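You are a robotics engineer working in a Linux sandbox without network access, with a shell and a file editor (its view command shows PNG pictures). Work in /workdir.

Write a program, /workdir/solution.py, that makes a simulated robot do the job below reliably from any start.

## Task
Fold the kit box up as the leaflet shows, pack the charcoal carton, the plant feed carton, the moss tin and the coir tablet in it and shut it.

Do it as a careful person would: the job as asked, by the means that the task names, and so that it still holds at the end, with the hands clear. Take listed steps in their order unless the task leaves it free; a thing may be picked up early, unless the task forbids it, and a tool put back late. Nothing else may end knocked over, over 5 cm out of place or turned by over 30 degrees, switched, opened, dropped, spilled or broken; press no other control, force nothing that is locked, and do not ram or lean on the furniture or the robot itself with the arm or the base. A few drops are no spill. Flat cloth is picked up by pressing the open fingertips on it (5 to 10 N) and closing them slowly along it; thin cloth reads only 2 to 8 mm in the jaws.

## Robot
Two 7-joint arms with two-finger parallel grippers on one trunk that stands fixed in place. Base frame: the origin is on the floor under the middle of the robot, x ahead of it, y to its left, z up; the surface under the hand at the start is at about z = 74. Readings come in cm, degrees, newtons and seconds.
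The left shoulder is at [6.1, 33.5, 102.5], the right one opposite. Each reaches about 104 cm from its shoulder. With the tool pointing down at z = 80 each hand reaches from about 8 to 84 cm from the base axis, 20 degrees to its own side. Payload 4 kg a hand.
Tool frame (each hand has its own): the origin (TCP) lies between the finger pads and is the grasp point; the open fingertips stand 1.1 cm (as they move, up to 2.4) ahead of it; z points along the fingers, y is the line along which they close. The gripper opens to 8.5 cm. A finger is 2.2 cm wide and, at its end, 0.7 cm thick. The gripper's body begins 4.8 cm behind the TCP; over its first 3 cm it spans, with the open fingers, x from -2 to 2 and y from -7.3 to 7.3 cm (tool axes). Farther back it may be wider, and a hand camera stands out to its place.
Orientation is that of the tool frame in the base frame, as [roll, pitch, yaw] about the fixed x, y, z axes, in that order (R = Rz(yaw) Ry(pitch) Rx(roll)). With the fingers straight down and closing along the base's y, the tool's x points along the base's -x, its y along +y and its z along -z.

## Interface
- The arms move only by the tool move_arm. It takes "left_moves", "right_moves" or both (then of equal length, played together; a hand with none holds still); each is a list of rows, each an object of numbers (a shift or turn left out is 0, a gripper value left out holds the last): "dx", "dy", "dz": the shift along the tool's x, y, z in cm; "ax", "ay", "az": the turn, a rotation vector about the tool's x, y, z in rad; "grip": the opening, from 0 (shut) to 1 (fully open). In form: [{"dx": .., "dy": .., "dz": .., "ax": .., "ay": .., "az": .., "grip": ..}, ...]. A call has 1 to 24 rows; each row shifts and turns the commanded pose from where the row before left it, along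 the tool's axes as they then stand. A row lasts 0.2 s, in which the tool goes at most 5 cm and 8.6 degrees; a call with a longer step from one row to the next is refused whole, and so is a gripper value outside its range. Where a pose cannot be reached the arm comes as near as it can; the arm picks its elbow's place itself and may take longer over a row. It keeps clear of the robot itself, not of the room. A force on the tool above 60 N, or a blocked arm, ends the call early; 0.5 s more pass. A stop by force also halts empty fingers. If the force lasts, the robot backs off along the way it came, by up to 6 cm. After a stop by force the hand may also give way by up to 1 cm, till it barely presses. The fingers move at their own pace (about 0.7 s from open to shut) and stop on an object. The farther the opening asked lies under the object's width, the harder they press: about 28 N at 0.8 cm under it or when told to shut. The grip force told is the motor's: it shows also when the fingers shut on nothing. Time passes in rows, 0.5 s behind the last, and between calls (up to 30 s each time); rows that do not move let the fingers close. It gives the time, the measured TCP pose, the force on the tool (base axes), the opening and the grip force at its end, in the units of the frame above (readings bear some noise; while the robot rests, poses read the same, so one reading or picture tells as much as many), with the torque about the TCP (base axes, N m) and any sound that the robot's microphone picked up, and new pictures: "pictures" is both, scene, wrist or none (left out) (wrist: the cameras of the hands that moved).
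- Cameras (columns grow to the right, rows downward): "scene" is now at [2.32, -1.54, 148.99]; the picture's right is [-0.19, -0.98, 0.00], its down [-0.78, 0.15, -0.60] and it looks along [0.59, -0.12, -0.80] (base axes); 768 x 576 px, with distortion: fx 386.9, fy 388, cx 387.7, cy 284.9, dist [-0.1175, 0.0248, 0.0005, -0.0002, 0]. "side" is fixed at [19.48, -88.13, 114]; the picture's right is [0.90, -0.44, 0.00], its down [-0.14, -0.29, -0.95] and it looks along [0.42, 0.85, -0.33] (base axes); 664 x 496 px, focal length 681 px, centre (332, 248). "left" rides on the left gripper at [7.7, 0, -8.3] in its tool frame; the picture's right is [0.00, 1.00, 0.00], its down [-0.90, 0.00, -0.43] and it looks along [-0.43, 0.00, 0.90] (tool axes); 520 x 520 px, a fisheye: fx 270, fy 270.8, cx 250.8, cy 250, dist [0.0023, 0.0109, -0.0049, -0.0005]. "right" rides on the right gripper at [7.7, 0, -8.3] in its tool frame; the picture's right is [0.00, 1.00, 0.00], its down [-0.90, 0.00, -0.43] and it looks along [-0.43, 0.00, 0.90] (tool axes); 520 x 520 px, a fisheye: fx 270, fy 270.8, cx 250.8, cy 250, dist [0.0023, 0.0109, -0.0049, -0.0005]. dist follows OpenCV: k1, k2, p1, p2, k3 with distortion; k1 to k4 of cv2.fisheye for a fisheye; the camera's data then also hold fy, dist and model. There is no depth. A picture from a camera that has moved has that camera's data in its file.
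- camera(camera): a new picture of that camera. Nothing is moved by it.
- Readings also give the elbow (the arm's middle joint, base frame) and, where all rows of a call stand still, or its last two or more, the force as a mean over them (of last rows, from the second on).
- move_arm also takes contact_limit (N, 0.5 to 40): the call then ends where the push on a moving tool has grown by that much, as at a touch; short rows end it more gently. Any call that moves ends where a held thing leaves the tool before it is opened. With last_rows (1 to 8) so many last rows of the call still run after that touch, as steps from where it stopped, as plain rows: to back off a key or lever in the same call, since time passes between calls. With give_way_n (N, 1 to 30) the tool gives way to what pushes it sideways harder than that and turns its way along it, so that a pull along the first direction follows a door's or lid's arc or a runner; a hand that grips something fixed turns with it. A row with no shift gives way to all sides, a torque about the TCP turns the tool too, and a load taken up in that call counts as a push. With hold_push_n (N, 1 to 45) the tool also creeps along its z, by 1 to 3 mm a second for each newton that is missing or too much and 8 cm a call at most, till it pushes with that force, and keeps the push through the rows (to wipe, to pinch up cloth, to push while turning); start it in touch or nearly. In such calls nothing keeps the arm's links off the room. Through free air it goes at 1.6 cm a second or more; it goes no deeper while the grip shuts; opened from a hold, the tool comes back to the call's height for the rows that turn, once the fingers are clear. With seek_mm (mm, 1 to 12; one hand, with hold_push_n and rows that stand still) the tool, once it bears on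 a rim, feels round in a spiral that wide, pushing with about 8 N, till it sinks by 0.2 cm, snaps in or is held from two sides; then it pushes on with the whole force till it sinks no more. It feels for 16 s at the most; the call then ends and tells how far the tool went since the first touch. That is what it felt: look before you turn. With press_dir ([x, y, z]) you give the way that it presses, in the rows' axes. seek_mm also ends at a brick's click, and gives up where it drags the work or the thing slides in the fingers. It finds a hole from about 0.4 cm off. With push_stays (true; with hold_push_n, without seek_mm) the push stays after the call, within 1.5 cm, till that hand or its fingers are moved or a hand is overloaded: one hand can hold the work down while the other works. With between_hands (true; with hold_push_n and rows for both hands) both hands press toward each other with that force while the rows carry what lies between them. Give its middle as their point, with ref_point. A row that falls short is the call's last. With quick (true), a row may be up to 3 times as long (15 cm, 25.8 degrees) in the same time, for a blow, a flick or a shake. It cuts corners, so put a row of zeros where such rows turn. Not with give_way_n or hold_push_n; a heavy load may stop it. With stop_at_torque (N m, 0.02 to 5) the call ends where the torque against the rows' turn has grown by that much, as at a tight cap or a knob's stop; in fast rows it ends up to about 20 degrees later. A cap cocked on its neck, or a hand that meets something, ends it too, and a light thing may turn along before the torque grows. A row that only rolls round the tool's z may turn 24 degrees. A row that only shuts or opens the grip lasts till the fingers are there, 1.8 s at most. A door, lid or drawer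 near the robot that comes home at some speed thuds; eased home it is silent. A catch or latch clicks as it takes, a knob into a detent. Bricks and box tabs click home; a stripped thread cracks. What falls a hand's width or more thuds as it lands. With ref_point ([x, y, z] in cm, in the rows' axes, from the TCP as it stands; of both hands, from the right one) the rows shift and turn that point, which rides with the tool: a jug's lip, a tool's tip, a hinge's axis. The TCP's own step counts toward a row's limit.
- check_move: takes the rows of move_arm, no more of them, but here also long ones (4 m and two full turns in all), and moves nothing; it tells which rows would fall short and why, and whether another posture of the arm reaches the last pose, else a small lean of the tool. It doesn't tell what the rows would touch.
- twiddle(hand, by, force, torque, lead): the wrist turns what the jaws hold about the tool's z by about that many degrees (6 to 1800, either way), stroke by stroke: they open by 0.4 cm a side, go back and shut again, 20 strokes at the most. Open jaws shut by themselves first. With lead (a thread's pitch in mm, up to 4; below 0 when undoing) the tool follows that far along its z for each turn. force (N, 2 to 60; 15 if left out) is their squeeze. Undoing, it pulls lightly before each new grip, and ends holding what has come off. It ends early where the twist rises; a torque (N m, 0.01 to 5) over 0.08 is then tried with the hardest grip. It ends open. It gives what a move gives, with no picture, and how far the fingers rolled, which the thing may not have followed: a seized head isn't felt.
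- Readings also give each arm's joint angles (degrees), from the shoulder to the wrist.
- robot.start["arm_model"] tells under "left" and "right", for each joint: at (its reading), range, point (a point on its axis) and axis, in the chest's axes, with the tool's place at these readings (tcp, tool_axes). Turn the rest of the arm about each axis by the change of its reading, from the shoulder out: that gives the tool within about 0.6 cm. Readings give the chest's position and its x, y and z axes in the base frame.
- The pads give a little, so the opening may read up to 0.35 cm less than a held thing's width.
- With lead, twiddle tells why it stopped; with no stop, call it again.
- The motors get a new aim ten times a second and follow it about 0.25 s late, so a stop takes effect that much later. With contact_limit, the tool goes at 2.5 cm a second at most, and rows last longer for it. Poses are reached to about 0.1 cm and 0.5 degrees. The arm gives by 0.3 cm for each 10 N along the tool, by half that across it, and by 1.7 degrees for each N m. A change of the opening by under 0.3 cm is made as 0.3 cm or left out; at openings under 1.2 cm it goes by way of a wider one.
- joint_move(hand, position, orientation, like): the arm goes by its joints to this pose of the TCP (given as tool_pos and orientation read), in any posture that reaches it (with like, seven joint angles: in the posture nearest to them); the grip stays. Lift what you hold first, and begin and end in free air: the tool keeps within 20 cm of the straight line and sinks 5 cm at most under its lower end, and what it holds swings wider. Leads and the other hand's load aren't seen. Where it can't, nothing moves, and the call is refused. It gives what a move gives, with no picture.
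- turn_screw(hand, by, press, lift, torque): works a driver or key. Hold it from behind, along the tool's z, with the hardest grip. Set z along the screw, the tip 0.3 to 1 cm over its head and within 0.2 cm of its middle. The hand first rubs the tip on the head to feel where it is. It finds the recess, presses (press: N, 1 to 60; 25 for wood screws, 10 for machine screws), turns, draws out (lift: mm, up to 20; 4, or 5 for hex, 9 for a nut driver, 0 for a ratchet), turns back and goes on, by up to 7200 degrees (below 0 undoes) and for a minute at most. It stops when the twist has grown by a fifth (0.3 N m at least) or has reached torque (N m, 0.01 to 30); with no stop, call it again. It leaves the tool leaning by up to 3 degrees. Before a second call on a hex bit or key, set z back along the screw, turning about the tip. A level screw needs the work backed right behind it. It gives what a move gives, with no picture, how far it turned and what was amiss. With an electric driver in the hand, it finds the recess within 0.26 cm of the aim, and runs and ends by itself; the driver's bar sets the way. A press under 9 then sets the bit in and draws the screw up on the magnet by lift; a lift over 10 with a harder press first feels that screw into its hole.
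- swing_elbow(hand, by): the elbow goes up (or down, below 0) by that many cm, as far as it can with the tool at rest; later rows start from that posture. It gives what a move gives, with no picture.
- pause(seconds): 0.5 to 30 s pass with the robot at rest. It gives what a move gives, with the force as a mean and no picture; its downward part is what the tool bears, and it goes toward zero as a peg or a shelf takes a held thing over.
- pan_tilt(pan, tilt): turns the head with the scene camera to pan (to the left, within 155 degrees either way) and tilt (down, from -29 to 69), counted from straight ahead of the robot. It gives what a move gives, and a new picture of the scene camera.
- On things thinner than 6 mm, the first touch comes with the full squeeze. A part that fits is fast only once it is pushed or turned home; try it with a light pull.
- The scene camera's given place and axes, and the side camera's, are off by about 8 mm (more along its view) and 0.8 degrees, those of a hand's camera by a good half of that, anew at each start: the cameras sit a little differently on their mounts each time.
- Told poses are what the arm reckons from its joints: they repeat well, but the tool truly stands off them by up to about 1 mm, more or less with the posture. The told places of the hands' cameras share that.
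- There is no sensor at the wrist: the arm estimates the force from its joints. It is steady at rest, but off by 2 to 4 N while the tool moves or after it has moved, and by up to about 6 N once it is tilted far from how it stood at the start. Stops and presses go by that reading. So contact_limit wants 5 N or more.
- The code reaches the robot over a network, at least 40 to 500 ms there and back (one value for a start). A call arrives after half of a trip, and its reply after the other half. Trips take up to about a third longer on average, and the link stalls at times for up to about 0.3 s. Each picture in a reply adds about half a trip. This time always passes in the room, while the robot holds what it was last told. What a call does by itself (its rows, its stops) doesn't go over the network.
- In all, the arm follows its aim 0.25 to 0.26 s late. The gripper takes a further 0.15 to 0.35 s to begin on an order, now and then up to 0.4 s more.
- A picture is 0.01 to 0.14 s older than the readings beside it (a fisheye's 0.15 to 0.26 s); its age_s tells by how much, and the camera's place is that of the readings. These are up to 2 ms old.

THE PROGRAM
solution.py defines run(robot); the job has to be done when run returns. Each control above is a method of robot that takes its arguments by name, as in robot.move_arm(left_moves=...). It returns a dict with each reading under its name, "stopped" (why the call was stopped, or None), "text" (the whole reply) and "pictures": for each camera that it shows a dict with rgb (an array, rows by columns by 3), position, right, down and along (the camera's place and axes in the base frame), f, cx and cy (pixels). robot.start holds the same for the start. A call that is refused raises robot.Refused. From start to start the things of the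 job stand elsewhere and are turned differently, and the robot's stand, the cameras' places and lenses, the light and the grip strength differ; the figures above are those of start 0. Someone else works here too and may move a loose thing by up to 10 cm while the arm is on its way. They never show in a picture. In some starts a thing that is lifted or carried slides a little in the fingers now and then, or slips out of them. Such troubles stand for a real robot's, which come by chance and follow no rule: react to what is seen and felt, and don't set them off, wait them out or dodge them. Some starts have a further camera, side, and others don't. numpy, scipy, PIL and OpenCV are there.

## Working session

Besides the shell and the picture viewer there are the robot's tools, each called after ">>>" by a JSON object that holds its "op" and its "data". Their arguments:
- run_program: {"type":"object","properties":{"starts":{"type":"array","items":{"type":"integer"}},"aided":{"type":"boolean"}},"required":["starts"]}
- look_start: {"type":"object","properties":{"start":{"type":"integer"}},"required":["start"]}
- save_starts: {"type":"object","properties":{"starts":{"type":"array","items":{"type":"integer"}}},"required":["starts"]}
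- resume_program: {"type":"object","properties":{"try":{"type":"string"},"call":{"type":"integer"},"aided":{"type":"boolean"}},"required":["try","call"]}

Start 0 reads:
time: 0.0
left_tool_pos: [53.81, 7.28, 103.79]
left_orientation: [179.9, 0.0, 179.9]
left_ft_force: [0.0, 0.0, 0.0]
left_moment: [0.0, 0.0, 0.0]
left_grip_width: 8.53
left_gripper_force: 0.1
left_joint angles: [15.1, 35.7, -26.7, 61.5, 15.3, 86.0, 141.7]
left_elbow: [29.59, 27.3, 136.8]
right_tool_pos: [48.19, -46.76, 99.16]
right_orientation: [180.0, 0.0, 180.0]
right_ft_force: [0.0, 0.0, 0.0]
right_moment: [0.0, 0.0, 0.0]
right_grip_width: 8.53
right_gripper_force: 0.0
right_joint angles: [15.5, 26.1, 50.3, 91.9, -20.8, 72.0, -141.5]
right_elbow: [24.41, -28.71, 140.1]
chest position: [-0.0, 0.0, 102.47]
chest axes: [[1.0, 0.0, 0.0], [0.0, 1.0, 0.0], [0.0, 0.0, 1.0]]
head pan, tilt: [-11.0, 52.8]
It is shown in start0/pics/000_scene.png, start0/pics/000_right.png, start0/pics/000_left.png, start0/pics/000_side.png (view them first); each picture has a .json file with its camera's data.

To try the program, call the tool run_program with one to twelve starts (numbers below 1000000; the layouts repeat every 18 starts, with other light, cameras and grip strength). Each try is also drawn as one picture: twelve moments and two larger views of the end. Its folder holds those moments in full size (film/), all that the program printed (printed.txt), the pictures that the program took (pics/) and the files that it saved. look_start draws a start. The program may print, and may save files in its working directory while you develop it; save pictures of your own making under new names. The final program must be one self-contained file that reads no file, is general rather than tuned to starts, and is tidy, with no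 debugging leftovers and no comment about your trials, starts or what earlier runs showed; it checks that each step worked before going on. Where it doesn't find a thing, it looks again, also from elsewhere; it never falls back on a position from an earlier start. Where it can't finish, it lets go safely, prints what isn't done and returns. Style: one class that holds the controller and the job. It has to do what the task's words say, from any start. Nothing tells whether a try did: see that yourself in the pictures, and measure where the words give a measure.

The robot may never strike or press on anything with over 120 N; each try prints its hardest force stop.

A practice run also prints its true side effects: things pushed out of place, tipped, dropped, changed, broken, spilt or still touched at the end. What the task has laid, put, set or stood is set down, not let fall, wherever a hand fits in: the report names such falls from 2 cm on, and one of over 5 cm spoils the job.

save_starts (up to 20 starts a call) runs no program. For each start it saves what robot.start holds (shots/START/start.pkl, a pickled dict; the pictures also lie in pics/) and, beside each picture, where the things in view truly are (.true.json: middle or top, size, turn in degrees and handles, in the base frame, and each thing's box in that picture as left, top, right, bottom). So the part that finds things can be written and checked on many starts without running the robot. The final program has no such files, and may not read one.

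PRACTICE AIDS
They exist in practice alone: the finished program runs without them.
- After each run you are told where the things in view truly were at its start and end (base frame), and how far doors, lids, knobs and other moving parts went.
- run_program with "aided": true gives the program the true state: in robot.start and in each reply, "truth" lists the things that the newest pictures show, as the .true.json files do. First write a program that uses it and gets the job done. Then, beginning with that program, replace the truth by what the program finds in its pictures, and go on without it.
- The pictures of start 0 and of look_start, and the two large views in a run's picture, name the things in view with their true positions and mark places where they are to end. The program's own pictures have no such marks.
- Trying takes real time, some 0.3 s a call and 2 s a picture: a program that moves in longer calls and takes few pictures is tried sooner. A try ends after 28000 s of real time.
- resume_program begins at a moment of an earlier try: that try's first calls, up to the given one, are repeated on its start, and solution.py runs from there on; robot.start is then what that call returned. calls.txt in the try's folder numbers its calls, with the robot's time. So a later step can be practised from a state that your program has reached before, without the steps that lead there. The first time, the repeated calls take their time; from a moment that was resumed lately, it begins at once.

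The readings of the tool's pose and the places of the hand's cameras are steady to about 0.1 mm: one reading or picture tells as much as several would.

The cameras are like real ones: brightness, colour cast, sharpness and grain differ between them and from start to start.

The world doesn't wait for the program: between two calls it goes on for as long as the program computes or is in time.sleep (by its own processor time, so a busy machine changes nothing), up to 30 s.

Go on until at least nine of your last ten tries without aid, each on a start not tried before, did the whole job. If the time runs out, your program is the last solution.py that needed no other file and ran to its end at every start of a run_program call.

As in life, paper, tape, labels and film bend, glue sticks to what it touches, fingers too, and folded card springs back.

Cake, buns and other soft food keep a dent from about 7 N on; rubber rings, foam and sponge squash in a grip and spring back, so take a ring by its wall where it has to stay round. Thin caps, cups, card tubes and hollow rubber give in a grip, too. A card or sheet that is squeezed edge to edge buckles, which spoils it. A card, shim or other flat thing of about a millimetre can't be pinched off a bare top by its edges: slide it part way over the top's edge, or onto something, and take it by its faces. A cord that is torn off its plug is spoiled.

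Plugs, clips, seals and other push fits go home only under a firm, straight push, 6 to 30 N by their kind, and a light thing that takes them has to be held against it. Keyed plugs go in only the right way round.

```bash
cd /workdir; ls -laR . | head -60; cat start0/pics/*.json; nproc; free -g; python3 -c "import cv2, scipy, numpy; print(cv2.__version__, scipy.__version__, numpy.__version__)"
```

```text
.:
total 16
drwxr-xr-x  4 agent agent 4096 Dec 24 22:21 .
drwxr-xr-x 22 root  root  4096 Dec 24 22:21 ..
drwxr-xr-x  2 agent agent 4096 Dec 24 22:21 pics
drwxr-xr-x  3 agent agent 4096 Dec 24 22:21 start0

./pics:
total 8
drwxr-xr-x 2 agent agent 4096 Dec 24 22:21 .
drwxr-xr-x 4 agent agent 4096 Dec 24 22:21 ..

./start0:
total 12
drwxr-xr-x 3 agent agent 4096 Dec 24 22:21 .
drwxr-xr-x 4 agent agent 4096 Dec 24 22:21 ..
drwxr-xr-x 2 agent agent 4096 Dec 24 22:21 pics

./start0/pics:
total 1912
drwxr-xr-x 2 agent agent   4096 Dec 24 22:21 .
drwxr-xr-x 3 agent agent   4096 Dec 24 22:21 ..
-rw-r--r-- 1 agent agent    269 Jan  1  1970 000_left.json
-rw-r--r-- 1 agent agent 417492 Jan  1  1970 000_left.png
-rw-r--r-- 1 agent agent    271 Jan  1  1970 000_right.json
-rw-r--r-- 1 agent agent 336510 Jan  1  1970 000_right.png
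-rw-r--r-- 1 agent agent    275 Jan  1  1970 000_scene.json
-rw-r--r-- 1 agent agent 652830 Jan  1  1970 000_scene.png
-rw-r--r-- 1 agent agent    196 Jan  1  1970 000_side.json
-rw-r--r-- 1 agent agent 518225 Jan  1  1970 000_side.png
{"position": [46.17, 7.36, 112.01], "right": [0.0021, 1.0, 0.0013], "down": [0.9027, -0.0026, 0.4303], "along": [0.4303, 0.0003, -0.9027], "f": 270.0, "cx": 250.8, "cy": 250.0, "fy": 270.8, "dist": [0.0023, 0.0109, -0.0049, -0.0005], "model": "fisheye", "age_s": 0.178}{"position": [40.54, -46.76, 107.48], "right": [0.0003, 1.0, 0.0005], "down": [0.9024, -0.0005, 0.4308], "along": [0.4308, 0.0003, -0.9024], "f": 270.0, "cx": 250.8, "cy": 250.0, "fy": 270.8, "dist": [0.0023, 0.0109, -0.0049, -0.0005], "model": "fisheye", "age_s": 0.183}{"position": [2.32, -1.54, 148.99], "right": [-0.1907, -0.9816, 0.0], "down": [-0.7819, 0.1519, -0.6046], "along": [0.5935, -0.1153, -0.7965], "f": 386.9, "cx": 387.7, "cy": 284.9, "fy": 388.0, "dist": [-0.1175, 0.0248, 0.0005, -0.0002, 0], "model": "radial", "age_s": 0.047}{"position": [19.48, -88.13, 114.0], "right": [0.8973, -0.4413, 0.0], "down": [-0.1435, -0.2918, -0.9456], "along": [0.4173, 0.8486, -0.3252], "f": 681.4, "cx": 332.0, "cy": 248.0, "age_s": 0.052}2
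               total        used        free      shared  buff/cache   available
Mem:               3           0           3           0           0           3
Swap:              0           0           0
4.12.0 1.16.1 2.3.5
```

View /workdir/start0/pics/000_scene.png

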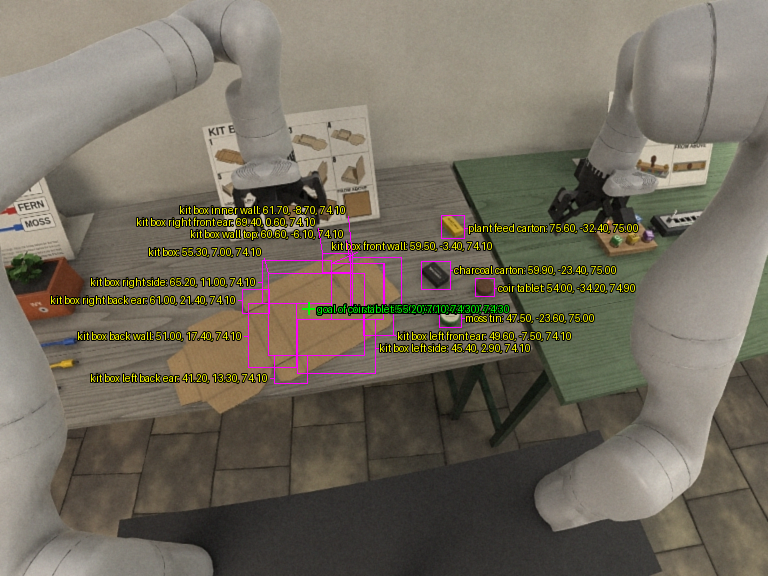

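View /workdir/start0/pics/000_right.png

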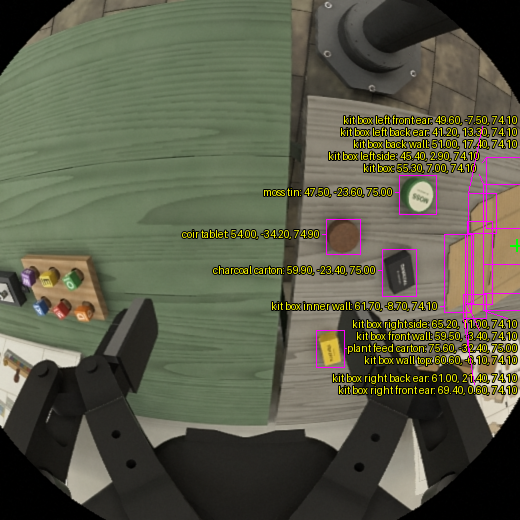

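View /workdir/start0/pics/000_left.png

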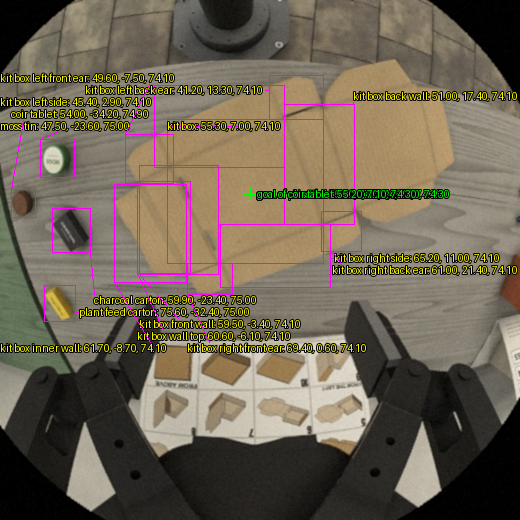

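View /workdir/start0/pics/000_side.png

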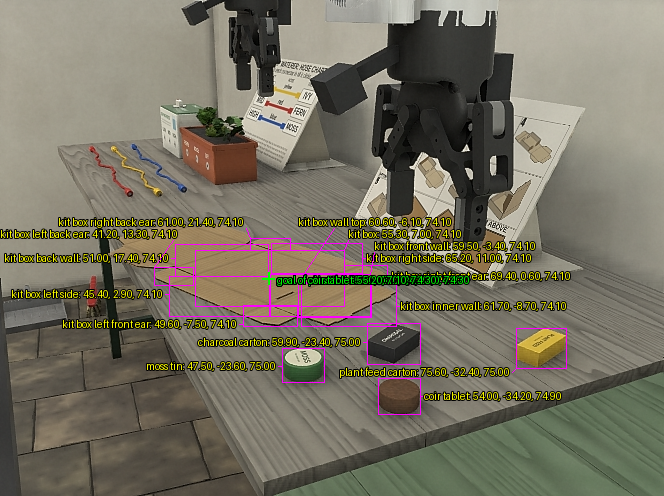

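>>> {"op": "save_starts", "data": {"starts": [0,1,2,3,4,5,6,7,8,9,10,11,12,13,14,15,16,17]}}

```text
shots/0: start.pkl, pics/000_scene.true.json, pics/000_right.true.json, pics/000_left.true.json, pics/000_side.true.json
shots/1: start.pkl, pics/000_scene.true.json, pics/000_right.true.json, pics/000_left.true.json, pics/000_side.true.json
shots/2: start.pkl, pics/000_scene.true.json, pics/000_right.true.json, pics/000_left.true.json, pics/000_side.true.json
shots/3: start.pkl, pics/000_scene.true.json, pics/000_right.true.json, pics/000_left.true.json, pics/000_side.true.json
shots/4: start.pkl, pics/000_scene.true.json, pics/000_right.true.json, pics/000_left.true.json, pics/000_side.true.json
shots/5: start.pkl, pics/000_scene.true.json, pics/000_right.true.json, pics/000_left.true.json, pics/000_side.true.json
shots/6: start.pkl, pics/000_scene.true.json, pics/000_right.true.json, pics/000_left.true.json, pics/000_side.true.json
shots/7: start.pkl, pics/000_scene.true.json, pics/000_right.true.json, pics/000_left.true.json, pics/000_side.true.json
shots/8: start.pkl, pics/000_scene.true.json, pics/000_right.true.json, pics/000_left.true.json, pics/000_side.true.json
shots/9: start.pkl, pics/000_scene.true.json, pics/000_right.true.json, pics/000_left.true.json, pics/000_side.true.json
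shots/10: start.pkl, pics/000_scene.true.json, pics/000_right.true.json, pics/000_left.true.json, pics/000_side.true.json
shots/11: start.pkl, pics/000_scene.true.json, pics/000_right.true.json, pics/000_left.true.json, pics/000_side.true.json
shots/12: start.pkl, pics/000_scene.true.json, pics/000_right.true.json, pics/000_left.true.json, pics/000_side.true.json
shots/13: start.pkl, pics/000_scene.true.json, pics/000_right.true.json, pics/000_left.true.json, pics/000_side.true.json
shots/14: start.pkl, pics/000_scene.true.json, pics/000_right.true.json, pics/000_left.true.json, pics/000_side.true.json
shots/15: start.pkl, pics/000_scene.true.json, pics/000_right.true.json, pics/000_left.true.json, pics/000_side.true.json
shots/16: start.pkl, pics/000_scene.true.json, pics/000_right.true.json, pics/000_left.true.json, pics/000_side.true.json
shots/17: start.pkl, pics/000_scene.true.json, pics/000_right.true.json, pics/000_left.true.json, pics/000_side.true.json
```

```bash
cd /workdir; ls shots/0 shots/0/pics; cat shots/0/pics/000_scene.true.json; python3 -c "
import pickle
s=pickle.load(open('shots/0/start.pkl','rb'))
for k,v in s.items():
    if k=='pictures':
        for c,p in v.items(): print(c,{a:(b if a!='rgb' else b.shape) for a,b in p.items()})
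    else: print(k,repr(v))
"
```

```text
shots/0:
pics
start.pkl

shots/0/pics:
000_left.json
000_left.png
000_left.true.json
000_right.json
000_right.png
000_right.true.json
000_scene.json
000_scene.png
000_scene.true.json
000_side.json
000_side.png
000_side.true.json
{"time_s": 0.0, "things": [{"name": "kit box", "centre": [55.3, 7.0, 74.1], "size": [16.3, 17.3, 0.3], "yaw": 22.0, "tilt": 0, "foot_top_z": [74.0, 74.3], "box": [268, 273, 364, 355]}, {"name": "charcoal carton", "centre": [59.9, -23.4, 75.0], "size": [6.0, 4.0, 2.0], "yaw": 27.0, "tilt": 0, "foot_top_z": [74.0, 76.0], "box": [421, 261, 450, 289]}, {"name": "kit box inside", "top": [55.2, 7.1, 74.3], "size": [13.6, 13.6], "yaw": 22.0}, {"name": "plant feed carton", "centre": [75.6, -32.4, 75.0], "size": [6.6, 3.0, 2.0], "yaw": -162.0, "tilt": 0, "foot_top_z": [74.0, 76.0], "box": [441, 215, 464, 238]}, {"name": "moss tin", "centre": [47.5, -23.6, 75.0], "size": [4.9, 4.9, 2.0], "yaw": -102.0, "tilt": 0, "foot_top_z": [74.0, 76.0], "box": [439, 306, 461, 327]}, {"name": "coir tablet", "centre": [54.0, -34.2, 74.9], "size": [4.4, 4.4, 1.9], "yaw": -148.0, "tilt": 0, "foot_top_z": [74.0, 75.9], "box": [475, 278, 494, 296]}, {"name": "kit box left side", "centre": [45.4, 2.9, 74.1], "moves": "turns", "axis": [-0.38, 0.93, 0.0], "pivot": [47.7, 3.9, 74.1], "now": -0.0, "shut_open": [90.0, 0.0], "box": [297, 319, 375, 373]}, {"name": "kit box back wall", "centre": [51.0, 17.4, 74.1], "moves": "turns", "axis": [0.93, 0.38, 0.0], "pivot": [52.0, 15.0, 74.1], "now": -0.0, "shut_open": [90.0, 0.0], "box": [248, 303, 296, 367]}, {"name": "kit box right side", "centre": [65.2, 11.0, 74.1], "moves": "turns", "axis": [0.38, -0.93, 0.0], "pivot": [62.8, 10.0, 74.1], "now": -0.0, "shut_open": [90.0, 0.0], "box": [262, 260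, 331, 303]}, {"name": "kit box front wall", "centre": [59.5, -3.4, 74.1], "moves": "turns", "axis": [-0.93, -0.38, 0.0], "pivot": [58.5, -1.0, 74.1], "now": -0.0, "shut_open": [90.0, 0.0], "box": [331, 263, 383, 319]}, {"name": "kit box left back ear", "centre": [41.2, 13.3, 74.1], "handles": [[41.3, 15.7, 74.1]], "moves": "turns", "axis": [0.93, 0.38, 0.0], "pivot": [42.2, 10.6, 74.1], "now": 0.0, "shut_open": [90.0, 0.0], "box": [274, 355, 307, 383]}, {"name": "kit box wall top", "centre": [60.6, -6.1, 74.1], "moves": "turns", "axis": [-0.93, -0.38, 0.0], "pivot": [60.5, -5.8, 74.1], "now": -0.0, "shut_open": [90.0, 0.0], "box": [350, 263, 384, 308]}, {"name": "kit box left front ear", "centre": [49.6, -7.5, 74.1], "handles": [[51.4, -9.2, 74.1]], "moves": "turns", "axis": [-0.93, -0.38, 0.0], "pivot": [48.4, -4.8, 74.1], "now": -0.0, "shut_open": [90.0, 0.0], "box": [363, 308, 393, 335]}, {"name": "kit box right back ear", "centre": [61.0, 21.4, 74.1], "handles": [[59.8, 23.2, 74.1]], "moves": "turns", "axis": [0.93, 0.38, 0.0], "pivot": [62.1, 18.7, 74.1], "now": 0.0, "shut_open": [90.0, 0.0], "box": [242, 289, 269, 313]}, {"name": "kit box right front ear", "centre": [69.4, 0.6, 74.1], "handles": [[69.9, -1.7, 74.1]], "moves": "turns", "axis": [-0.93, -0.38, 0.0], "pivot": [68.4, 3.3, 74.1], "now": -0.0, "shut_open": [90.0, 0.0], "box": [322, 253, 350, 272]}, {"name": "kit box inner wall", "centre": [61.7, -8.7, 74.1], "handles": [[62.3, -10.3, 74.1]], "moves": "turns", "axis": [-0.93, -0.38, 0.0], "pivot": [60.7, -6.4, 74.1], "now": -0.0, "shut_open": [90.0, 0.0], "box": [352, 257, 401, 307]}]}stopped None
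text 'time: 0.0\nleft_tool_pos: [53.81, 7.28, 103.79]\nleft_orientation: [179.9, 0.0, 179.9]\nleft_ft_force: [0.0, 0.0, 0.0]\nleft_moment: [0.0, 0.0, 0.0]\nleft_grip_width: 8.53\nleft_gripper_force: 0.1\nleft_joint angles: [15.1, 35.7, -26.7, 61.5, 15.3, 86.0, 141.7]\nleft_elbow: [29.59, 27.3, 136.8]\nright_tool_pos: [48.19, -46.76, 99.16]\nright_orientation: [180.0, 0.0, 180.0]\nright_ft_force: [0.0, 0.0, 0.0]\nright_moment: [0.0, 0.0, 0.0]\nright_grip_width: 8.53\nright_gripper_force: 0.0\nright_joint angles: [15.5, 26.1, 50.3, 91.9, -20.8, 72.0, -141.5]\nright_elbow: [24.41, -28.71, 140.1]\nchest position: [-0.0, 0.0, 102.47]\nchest axes: [[1.0, 0.0, 0.0], [0.0, 1.0, 0.0], [0.0, 0.0, 1.0]]\nhead pan, tilt: [-11.0, 52.8]'
time 0.0
left_tool_pos [53.81, 7.28, 103.79]
left_orientation [179.9, 0.0, 179.9]
left_ft_force [0.0, 0.0, 0.0]
left_moment [0.0, 0.0, 0.0]
left_grip_width 8.53
left_gripper_force 0.1
left_joint angles [15.1, 35.7, -26.7, 61.5, 15.3, 86.0, 141.7]
left_elbow [29.59, 27.3, 136.8]
right_tool_pos [48.19, -46.76, 99.16]
right_orientation [180.0, 0.0, 180.0]
right_ft_force [0.0, 0.0, 0.0]
right_moment [0.0, 0.0, 0.0]
right_grip_width 8.53
right_gripper_force 0.0
right_joint angles [15.5, 26.1, 50.3, 91.9, -20.8, 72.0, -141.5]
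right_elbow [24.41, -28.71, 140.1]
chest position [-0.0, 0.0, 102.47]
chest axes [[1.0, 0.0, 0.0], [0.0, 1.0, 0.0], [0.0, 0.0, 1.0]]
head pan, tilt [-11.0, 52.8]
scene {'position': array([  2.32,  -1.54, 148.99]), 'right': array([-0.1907, -0.9816,  0.    ]), 'down': array([-0.7819,  0.1519, -0.6046]), 'along': array([ 0.5935, -0.1153, -0.7965]), 'f': 386.9, 'cx': 387.7, 'cy': 284.9, 'fy': 388.0, 'dist': array([-0.1175,  0.0248,  0.0005, -0.0002,  0.    ]), 'model': 'radial', 'age_s': 0.047, 'rgb': (576, 768, 3)}
right {'position': array([ 40.54, -46.76, 107.48]), 'right': array([3.e-04, 1.e+00, 5.e-04]), 'down': array([ 9.024e-01, -5.000e-04,  4.308e-01]), 'along': array([ 4.308e-01,  3.000e-04, -9.024e-01]), 'f': 270.0, 'cx': 250.8, 'cy': 250.0, 'fy': 270.8, 'dist': array([ 0.0023,  0.0109, -0.0049, -0.0005]), 'model': 'fisheye', 'age_s': 0.183, 'rgb': (520, 520, 3)}
left {'position': array([ 46.17,   7.36, 112.01]), 'right': array([0.0021, 1.    , 0.0013]), 'down': array([ 0.9027, -0.0026,  0.4303]), 'along': array([ 4.303e-01,  3.000e-04, -9.027e-01]), 'f': 270.0, 'cx': 250.8, 'cy': 250.0, 'fy': 270.8, 'dist': array([ 0.0023,  0.0109, -0.0049, -0.0005]), 'model': 'fisheye', 'age_s': 0.178, 'rgb': (520, 520, 3)}
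side {'position': array([ 19.48, -88.13, 114.  ]), 'right': array([ 0.8973, -0.4413,  0.    ]), 'down': array([-0.1435, -0.2918, -0.9456]), 'along': array([ 0.4173,  0.8486, -0.3252]), 'f': 681.4, 'cx': 332.0, 'cy': 248.0, 'age_s': 0.052, 'rgb': (496, 664, 3)}
arm_model {'left': {'at': [15.06, 35.69, -26.73, 61.55, 15.29, 85.95, 141.67], 'range': [[-175.0, 175.0], [-126.0, 126.0], [-175.0, 175.0], [2.0, 145.0], [-175.0, 175.0], [-117.0, 117.0], [-175.0, 175.0]], 'point': [[6.0, 33.0, -12.84], [6.14, 33.52, 0.0], [18.16, 30.95, 17.09], [29.64, 27.27, 34.34], [45.55, 13.86, 33.02], [53.82, 7.28, 32.27], [53.81, 7.28, 15.52]], 'axis': [[0.0, 0.0, -1.0], [0.2598, 0.9657, 0.0], [0.5634, -0.1516, 0.8122], [0.5848, 0.7675, -0.2624], [0.7815, -0.6198, -0.0712], [0.6214, 0.7835, 0.0007], [-0.0001, 0.0009, -1.0]], 'slides': [False, False, False, False, False, False, False], 'tcp': [53.81, 7.29, 1.32], 'tool_axes': [[-1.0, 0.0016, 0.0001], [0.0016, 1.0, 0.0009], [-0.0001, 0.0009, -1.0]]}, 'right': {'at': [15.46, 26.07, 50.31, 91.86, -20.85, 71.96, -141.45], 'range': [[-175.0, 175.0], [-126.0, 126.0], [-175.0, 175.0], [2.0, 145.0], [-175.0, 175.0], [-117.0, 117.0], [-175.0, 175.0]], 'point': [[6.0, -33.0, -12.84], [6.14, -33.52, 0.0], [15.22, -31.67, 18.9], [24.45, -28.7, 37.58], [40.27, -40.53, 30.91], [48.16, -46.79, 27.63], [48.17, -46.78, 10.89]], 'axis': [[0.0, 0.0, 1.0], [-0.2665, 0.9638, 0.0], [-0.4235, -0.1171, -0.8983], [0.4961, 0.7997, -0.3382], [-0.7438, 0.5924, 0.3096], [0.623, 0.7822, 0.0003], [-0.0002, -0.0002, 1.0]], 'slides': [False, False, False, False, False, False, False], 'tcp': [48.18, -46.77, -3.32], 'tool_axes': [[-1.0, -0.0002, -0.0002], [-0.0002, 1.0, 0.0002], [0.0002, 0.0002, -1.0]]}}
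```

```bash
cd /workdir; mkdir -p tmp; python3 -c "
from PIL import Image
for part in range(2):
    W=Image.new('RGB',(640*3,480*3))
    for i in range(9):
        im=Image.open(f'shots/{i+9*part}/pics/000_scene.png').resize((640,480))
        W.paste(im,(640*(i%3),480*(i//3)))
    W.save(f'tmp/scenes{part}.png')
"
```

```text
(no output)
```

View /workdir/tmp/scenes0.png

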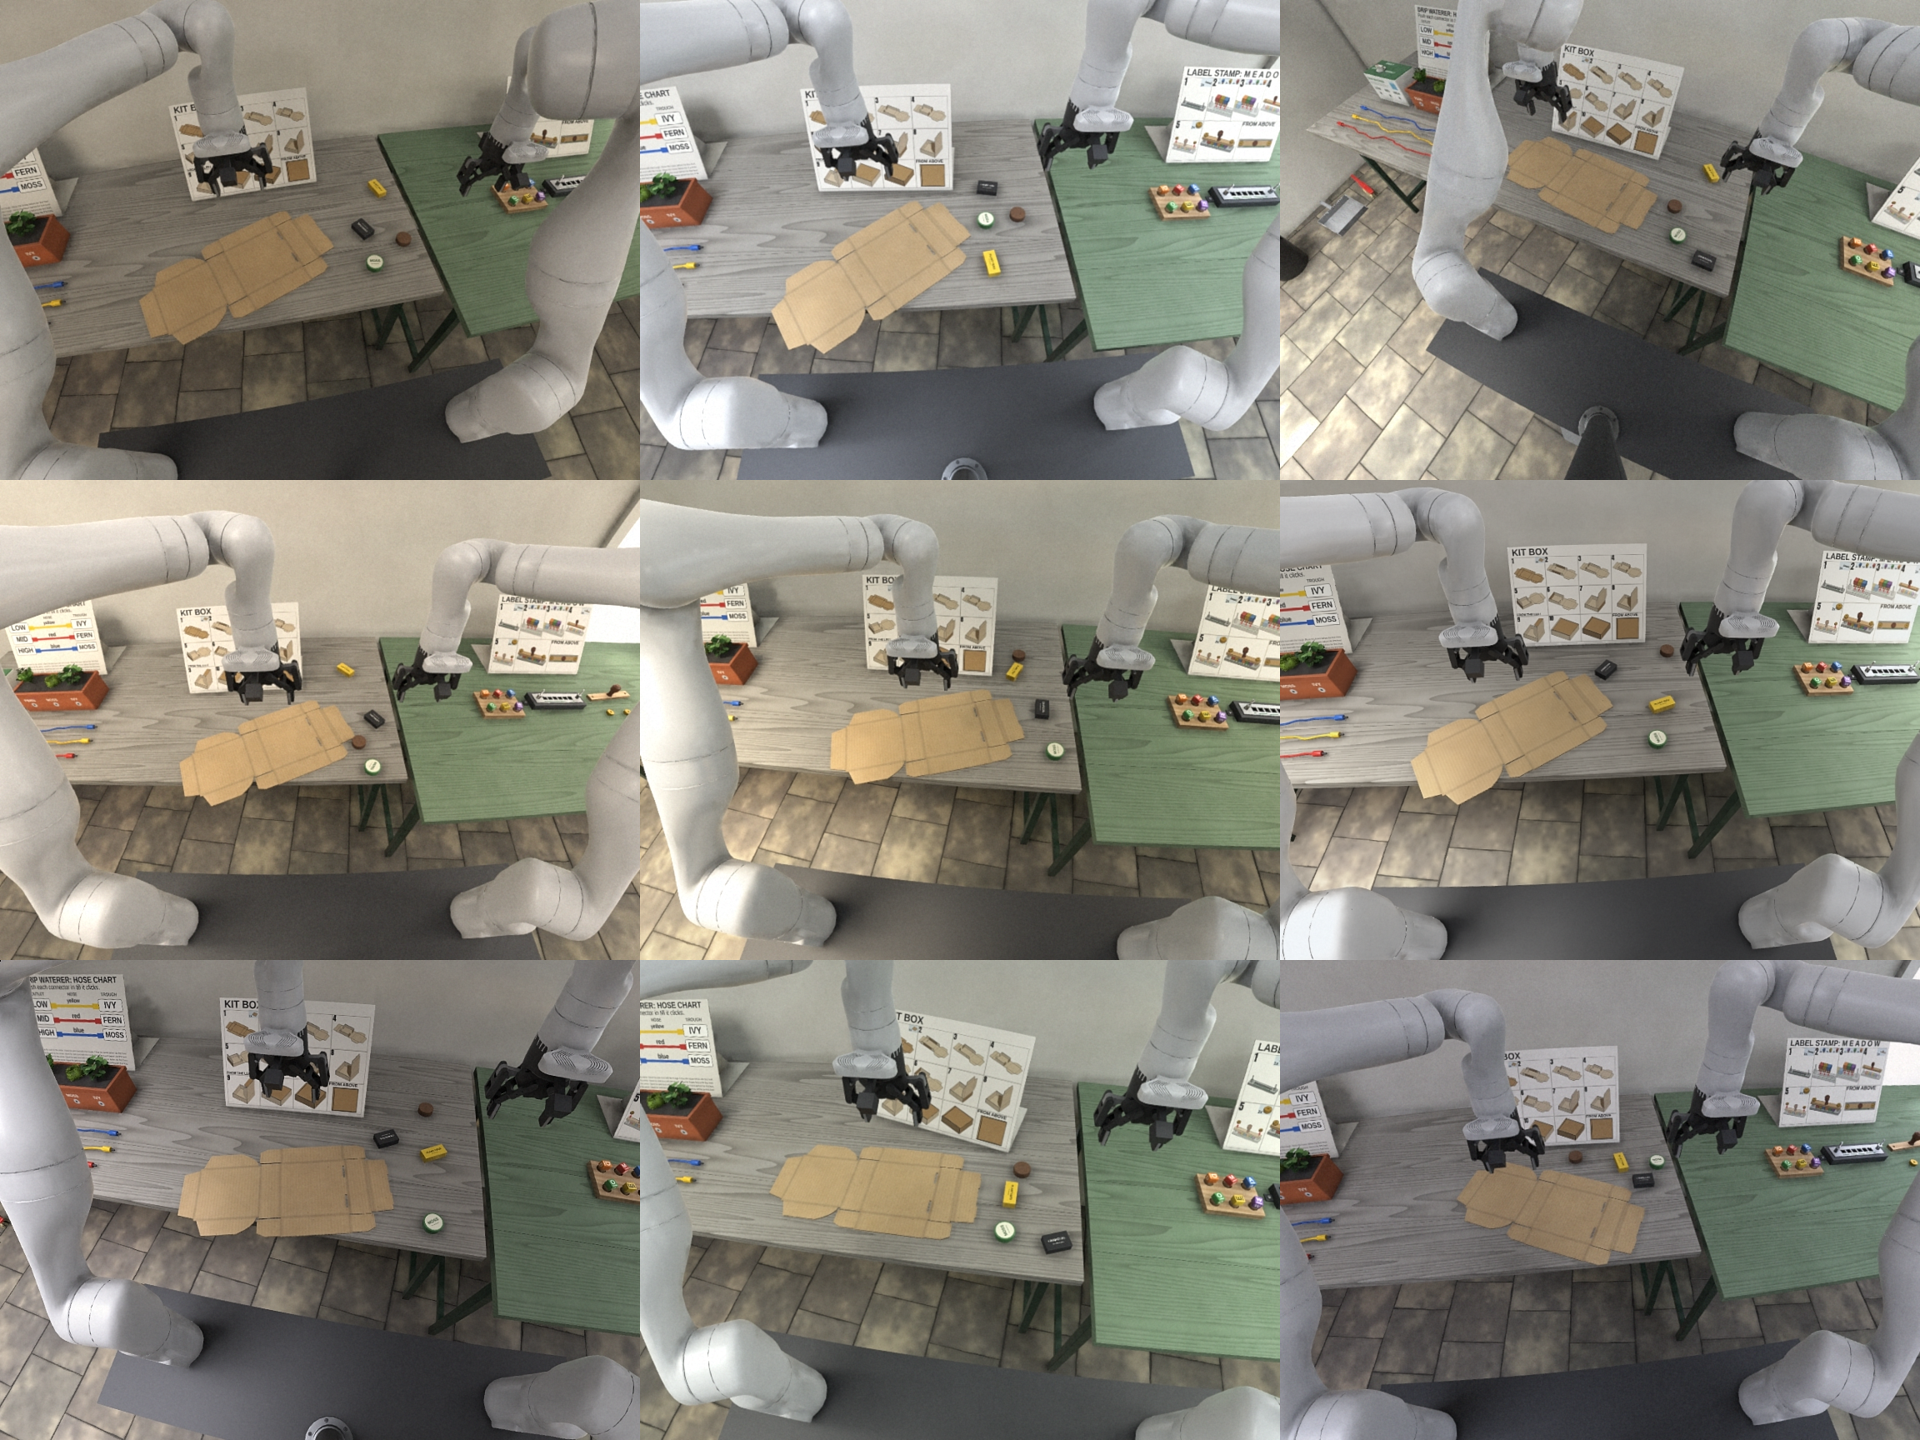

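View /workdir/tmp/scenes1.png

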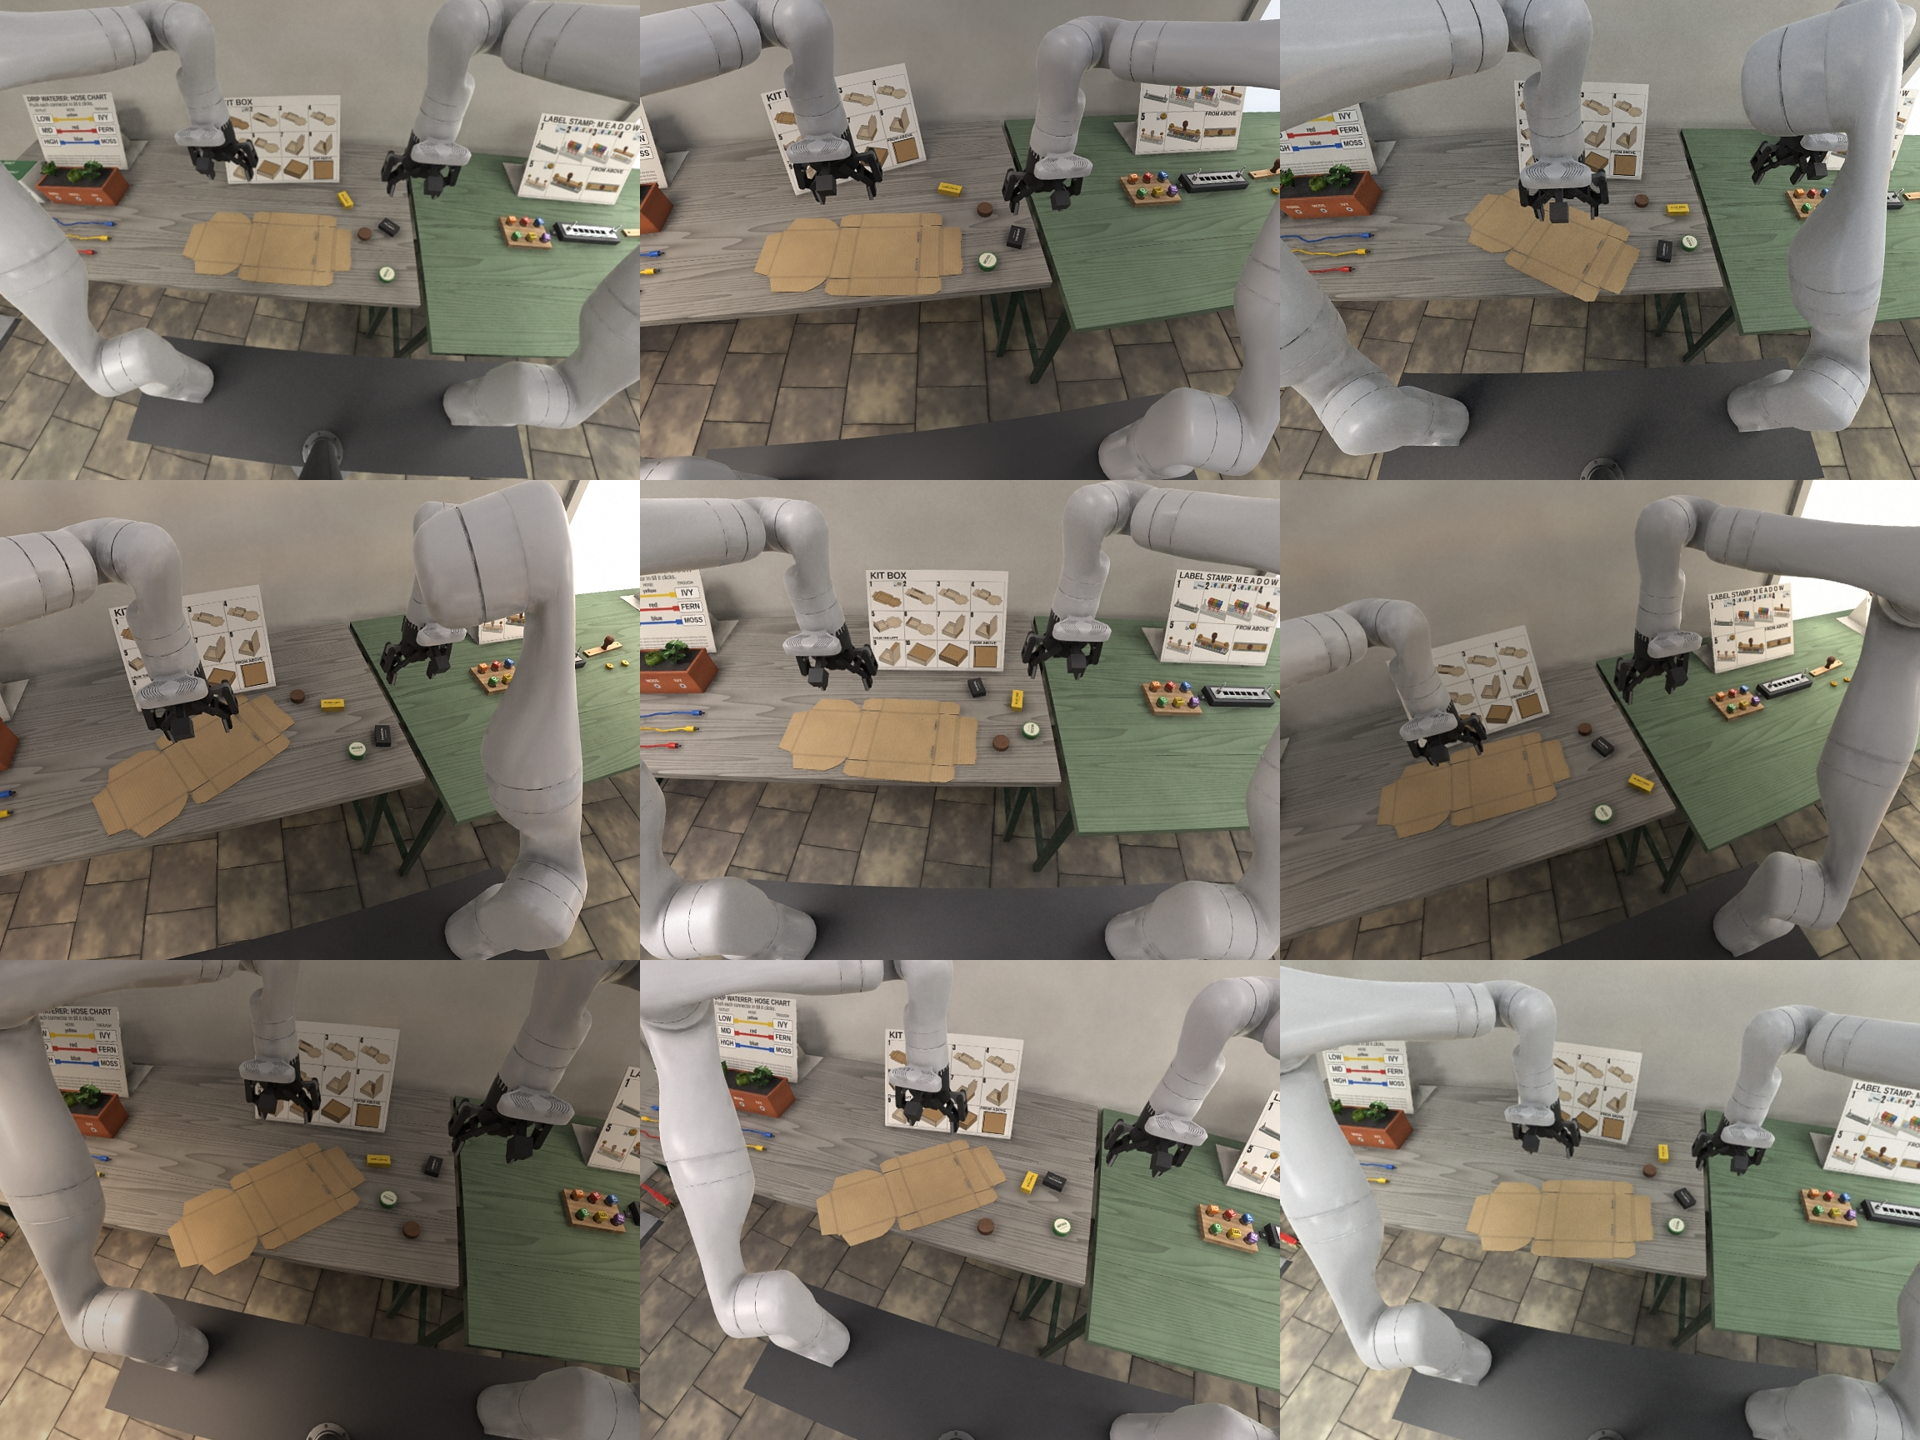

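```bash
cd /workdir; cat > tmp/tab.py <<'E'
import json,pickle,glob
for i in range(18):
    T={}
    for f in glob.glob(f'shots/{i}/pics/*.true.json'):
        for t in json.load(open(f))['things']: T[t['name']]=t
    s=pickle.load(open(f'shots/{i}/start.pkl','rb'))
    b=T['kit box']
    print(i,'box',b['centre'],b['size'],b['yaw'],'in',T.get('kit box inside',{}).get('size'),'L',s['left_tool_pos'],'R',s['right_tool_pos'],s['head pan, tilt'],s['chest position'],len(T))
    print('    ',' | '.join(f"{n[:4]} {T[n]['centre']} {T[n]['size']} {T[n]['yaw']}" for n in ['charcoal carton','plant feed carton','moss tin','coir tablet'] if n in T))
E
python3 tmp/tab.py
```

```text
0 box [55.3, 7.0, 74.1] [16.3, 17.3, 0.3] 22.0 in [13.6, 13.6] L [53.81, 7.28, 103.79] R [48.19, -46.76, 99.16] [-11.0, 52.8] [-0.0, 0.0, 102.47] 16
     char [59.9, -23.4, 75.0] [6.0, 4.0, 2.0] 27.0 | plan [75.6, -32.4, 75.0] [6.6, 3.0, 2.0] -162.0 | moss [47.5, -23.6, 75.0] [4.9, 4.9, 2.0] -102.0 | coir [54.0, -34.2, 74.9] [4.4, 4.4, 1.9] -148.0
1 box [46.3, 15.3, 74.1] [16.3, 17.3, 0.3] 35.0 in [13.6, 13.6] L [51.53, 17.34, 99.91] R [48.56, -24.64, 103.15] [-2.9, 57.0] [-0.01, -0.01, 102.46] 16
     char [67.4, -10.9, 75.0] [6.0, 4.0, 2.0] -102.0 | plan [41.7, -9.6, 75.0] [6.6, 3.0, 2.0] -171.0 | moss [55.4, -9.4, 75.0] [4.9, 4.9, 2.0] -172.0 | coir [57.0, -18.6, 74.9] [4.4, 4.4, 1.9] -7.0
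2 box [55.2, 28.4, 74.1] [16.3, 17.3, 0.3] -7.0 in [13.6, 13.6] L [53.97, 41.3, 99.21] R [53.15, -11.37, 97.78] [24.0, 60.5] [0.01, -0.0, 102.48] 16
     char [43.1, -11.0, 75.0] [6.0, 4.0, 2.0] -93.0 | plan [76.6, -5.6, 75.0] [6.6, 3.0, 2.0] 37.0 | moss [47.8, -1.7, 75.0] [4.9, 4.9, 2.0] -15.0 | coir [57.8, 2.1, 74.9] [4.4, 4.4, 1.9] 116.0
3 box [55.6, 9.9, 74.1] [16.3, 17.3, 0.3] 23.0 in [13.6, 13.6] L [44.57, 11.29, 104.86] R [49.04, -23.55, 100.14] [-1.5, 50.2] [-0.01, 0.01, 102.46] 16
     char [62.9, -17.8, 75.0] [6.0, 4.0, 2.0] 38.0 | plan [87.6, -9.9, 75.0] [6.6, 3.0, 2.0] 43.0 | moss [44.7, -14.8, 75.0] [4.9, 4.9, 2.0] 146.0 | coir [53.7, -11.7, 74.9] [4.4, 4.4, 1.9] -13.0
4 box [57.5, 10.0, 74.1] [16.3, 17.3, 0.3] 17.0 in [13.6, 13.6] L [52.43, 14.15, 97.45] R [49.85, -21.68, 99.88] [5.2, 51.7] [-0.01, -0.02, 102.47] 16
     char [66.3, -16.1, 75.0] [6.0, 4.0, 2.0] 176.0 | plan [81.5, -8.0, 75.0] [6.6, 3.0, 2.0] 154.0 | moss [51.6, -18.7, 75.0] [4.9, 4.9, 2.0] 3.0 | coir [89.8, -9.5, 74.9] [4.4, 4.4, 1.9] 18.0
5 box [58.6, 12.8, 74.1] [16.3, 17.3, 0.3] 30.0 in [13.6, 13.6] L [51.34, 17.89, 99.11] R [47.99, -25.58, 102.05] [-3.5, 53.1] [-0.01, -0.01, 102.48] 16
     char [75.4, -6.6, 75.0] [6.0, 4.0, 2.0] -40.0 | plan [61.0, -21.3, 75.0] [6.6, 3.0, 2.0] -71.0 | moss [49.6, -18.2, 75.0] [4.9, 4.9, 2.0] 15.0 | coir [83.0, -26.6, 74.9] [4.4, 4.4, 1.9] 110.0
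6 box [48.1, 13.2, 74.1] [16.3, 17.3, 0.3] 13.0 in [13.6, 13.6] L [51.43, 17.35, 101.84] R [48.82, -23.9, 106.13] [10.7, 58.0] [0.01, 0.01, 102.46] 16
     char [66.8, -3.6, 75.0] [6.0, 4.0, 2.0] 119.0 | plan [63.9, -16.7, 75.0] [6.6, 3.0, 2.0] -60.0 | moss [42.4, -16.8, 75.0] [4.9, 4.9, 2.0] -54.0 | coir [80.4, -14.5, 74.9] [4.4, 4.4, 1.9] -86.0
7 box [55.5, 25.0, 74.1] [16.3, 17.3, 0.3] 0.0 in [13.6, 13.6] L [50.06, 21.21, 103.84] R [50.01, -21.22, 103.45] [6.8, 55.0] [0.01, 0.0, 102.5] 16
     char [44.6, -13.7, 75.0] [6.0, 4.0, 2.0] -70.0 | plan [56.6, -2.4, 75.0] [6.6, 3.0, 2.0] 177.0 | moss [45.8, -1.8, 75.0] [4.9, 4.9, 2.0] 27.0 | coir [65.0, -5.0, 74.9] [4.4, 4.4, 1.9] 113.0
8 box [57.3, 3.0, 74.1] [16.3, 17.3, 0.3] -24.0 in [13.6, 13.6] L [52.61, 13.7, 99.41] R [48.4, -24.74, 103.83] [-5.9, 52.0] [0.0, 0.0, 102.49] 16
     char [66.0, -18.9, 75.0] [6.0, 4.0, 2.0] -90.0 | plan [74.2, -13.3, 75.0] [6.6, 3.0, 2.0] -171.0 | moss [73.0, -24.6, 75.0] [4.9, 4.9, 2.0] -87.0 | coir [78.1, 0.6, 74.9] [4.4, 4.4, 1.9] 73.0
9 box [48.0, 14.9, 74.1] [16.3, 17.3, 0.3] 0.0 in [13.6, 13.6] L [47.74, 25.85, 104.41] R [43.34, -15.41, 106.65] [3.9, 55.9] [0.0, 0.01, 102.49] 16
     char [57.2, -17.0, 75.0] [6.0, 4.0, 2.0] 52.0 | plan [67.8, -2.1, 75.0] [6.6, 3.0, 2.0] 29.0 | moss [39.6, -15.4, 75.0] [4.9, 4.9, 2.0] -25.0 | coir [53.9, -8.9, 74.9] [4.4, 4.4, 1.9] -6.0
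10 box [60.4, 10.7, 74.1] [16.3, 17.3, 0.3] -6.0 in [13.6, 13.6] L [52.56, 13.72, 102.84] R [49.39, -22.75, 98.49] [-7.2, 50.6] [0.0, -0.0, 102.5] 16
     char [60.4, -23.7, 75.0] [6.0, 4.0, 2.0] 156.0 | plan [80.3, -8.0, 75.0] [6.6, 3.0, 2.0] 67.0 | moss [53.4, -14.7, 75.0] [4.9, 4.9, 2.0] -36.0 | coir [71.2, -17.0, 74.9] [4.4, 4.4, 1.9] 14.0
11 box [50.9, 7.3, 74.1] [16.3, 17.3, 0.3] -28.0 in [13.6, 13.6] L [37.32, 4.69, 105.6] R [47.88, -40.51, 102.9] [-1.5, 55.3] [0.0, 0.0, 102.47] 16
     char [47.6, -20.0, 75.0] [6.0, 4.0, 2.0] -13.0 | plan [62.6, -26.7, 75.0] [6.6, 3.0, 2.0] -90.0 | moss [49.8, -27.7, 75.0] [4.9, 4.9, 2.0] 14.0 | coir [66.6, -15.8, 74.9] [4.4, 4.4, 1.9] 121.0
12 box [65.1, 9.0, 74.1] [16.3, 17.3, 0.3] 26.0 in [13.6, 13.6] L [45.25, 8.05, 102.88] R [52.55, -35.66, 99.15] [-15.5, 49.2] [-0.0, 0.0, 102.47] 16
     char [55.9, -33.6, 75.0] [6.0, 4.0, 2.0] -17.0 | plan [70.1, -23.4, 75.0] [6.6, 3.0, 2.0] -102.0 | moss [52.9, -25.3, 75.0] [4.9, 4.9, 2.0] -100.0 | coir [76.2, -14.3, 74.9] [4.4, 4.4, 1.9] 162.0
13 box [54.5, 15.7, 74.1] [16.3, 17.3, 0.3] -3.0 in [13.6, 13.6] L [48.79, 23.94, 100.64] R [51.15, -18.61, 102.08] [0.0, 52.3] [0.01, -0.01, 102.5] 16
     char [72.1, -4.1, 75.0] [6.0, 4.0, 2.0] 16.0 | plan [67.1, -15.9, 75.0] [6.6, 3.0, 2.0] -9.0 | moss [56.2, -18.7, 75.0] [4.9, 4.9, 2.0] 169.0 | coir [52.1, -10.2, 74.9] [4.4, 4.4, 1.9] -31.0
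14 box [63.3, 7.8, 74.1] [16.3, 17.3, 0.3] -1.0 in [13.6, 13.6] L [52.88, 12.54, 98.07] R [46.4, -28.22, 108.14] [-19.9, 44.8] [0.01, -0.01, 102.48] 16
     char [62.1, -23.7, 75.0] [6.0, 4.0, 2.0] -157.0 | plan [45.8, -29.0, 75.0] [6.6, 3.0, 2.0] -140.0 | moss [40.9, -16.2, 75.0] [4.9, 4.9, 2.0] -166.0 | coir [70.8, -20.8, 74.9] [4.4, 4.4, 1.9] 39.0
15 box [50.7, 19.9, 74.1] [16.3, 17.3, 0.3] 41.0 in [13.6, 13.6] L [50.77, 19.32, 101.88] R [42.31, -18.16, 108.0] [9.6, 57.1] [0.0, 0.0, 102.51] 16
     char [65.9, -18.5, 75.0] [6.0, 4.0, 2.0] -12.0 | plan [64.8, -2.3, 75.0] [6.6, 3.0, 2.0] 97.0 | moss [51.9, -6.1, 75.0] [4.9, 4.9, 2.0] 68.0 | coir [43.9, -12.7, 74.9] [4.4, 4.4, 1.9] 28.0
16 box [55.4, 25.1, 74.1] [16.3, 17.3, 0.3] 39.0 in [13.6, 13.6] L [49.55, 22.27, 101.93] R [50.66, -19.6, 101.97] [16.6, 55.1] [0.0, -0.0, 102.47] 16
     char [64.8, -8.3, 75.0] [6.0, 4.0, 2.0] 76.0 | plan [62.1, -1.1, 75.0] [6.6, 3.0, 2.0] 170.0 | moss [49.9, -12.1, 75.0] [4.9, 4.9, 2.0] -48.0 | coir [44.2, 7.4, 74.9] [4.4, 4.4, 1.9] -162.0
17 box [49.1, 15.1, 74.1] [16.3, 17.3, 0.3] 8.0 in [13.6, 13.6] L [49.56, 22.29, 99.52] R [51.72, -16.66, 98.73] [9.6, 53.9] [0.0, -0.01, 102.48] 16
     char [59.8, -13.7, 75.0] [6.0, 4.0, 2.0] 36.0 | plan [77.6, -6.1, 75.0] [6.6, 3.0, 2.0] 6.0 | moss [49.4, -11.2, 75.0] [4.9, 4.9, 2.0] 169.0 | coir [69.0, -2.2, 74.9] [4.4, 4.4, 1.9] 23.0
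```

```bash
cd /workdir; cat > solution.py <<'E'
import numpy as np, pickle
from scipy.spatial.transform import Rotation as Rot
def pose(r,h):
    return np.array(r[h+'_tool_pos']), Rot.from_euler('xyz',r[h+'_orientation'],degrees=True)
def rows(p0,R0,p1,R1,grip=None):
    n=int(max(np.linalg.norm(p1-p0)/4.5,(R0.inv()*R1).magnitude()/np.radians(8),0))+1
    rv=(R0.inv()*R1).as_rotvec()/n
    out=[];R=R0
    for i in range(n):
        d=R.inv().apply((p1-p0)/n)
        out.append(dict(dx=d[0],dy=d[1],dz=d[2],ax=rv[0],ay=rv[1],az=rv[2]))
        if grip is not None: out[-1]['grip']=grip
        R=R*Rot.from_rotvec(rv)
    return out
def run(robot):
    r=robot.start
    print(r.get('truth'))
    def go(h,p,R,grip=None,pic='wrist'):
        nonlocal r
        rs=rows(*pose(r,h),np.array(p,float),R,grip)
        while rs:
            r=robot.move_arm(**{h+'_moves':rs[:24]},pictures='none'); rs=rs[24:]
        r=robot.move_arm(**{h+'_moves':[{}]},pictures=pic)
        print(r['text'])
    D=Rot.from_euler('xyz',[180,0,180],degrees=True)
    go('left',[54,16,92],D)
    go('left',[54,36,92],D)
    go('left',[54,4,88],D)
    T=Rot.from_euler('y',-25,degrees=True)*D
    go('left',[70,17,92],T)
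    T=Rot.from_euler('y',-35,degrees=True)*D
    go('left',[76,24,88],T)
    go('left',[76,10,88],T)
    go('left',[72,24,82],T)
    go('left',[72,10,82],T)
    go('left',[50,17,95],D,grip=0,pic='both')
E
```

```text
(no output)
```

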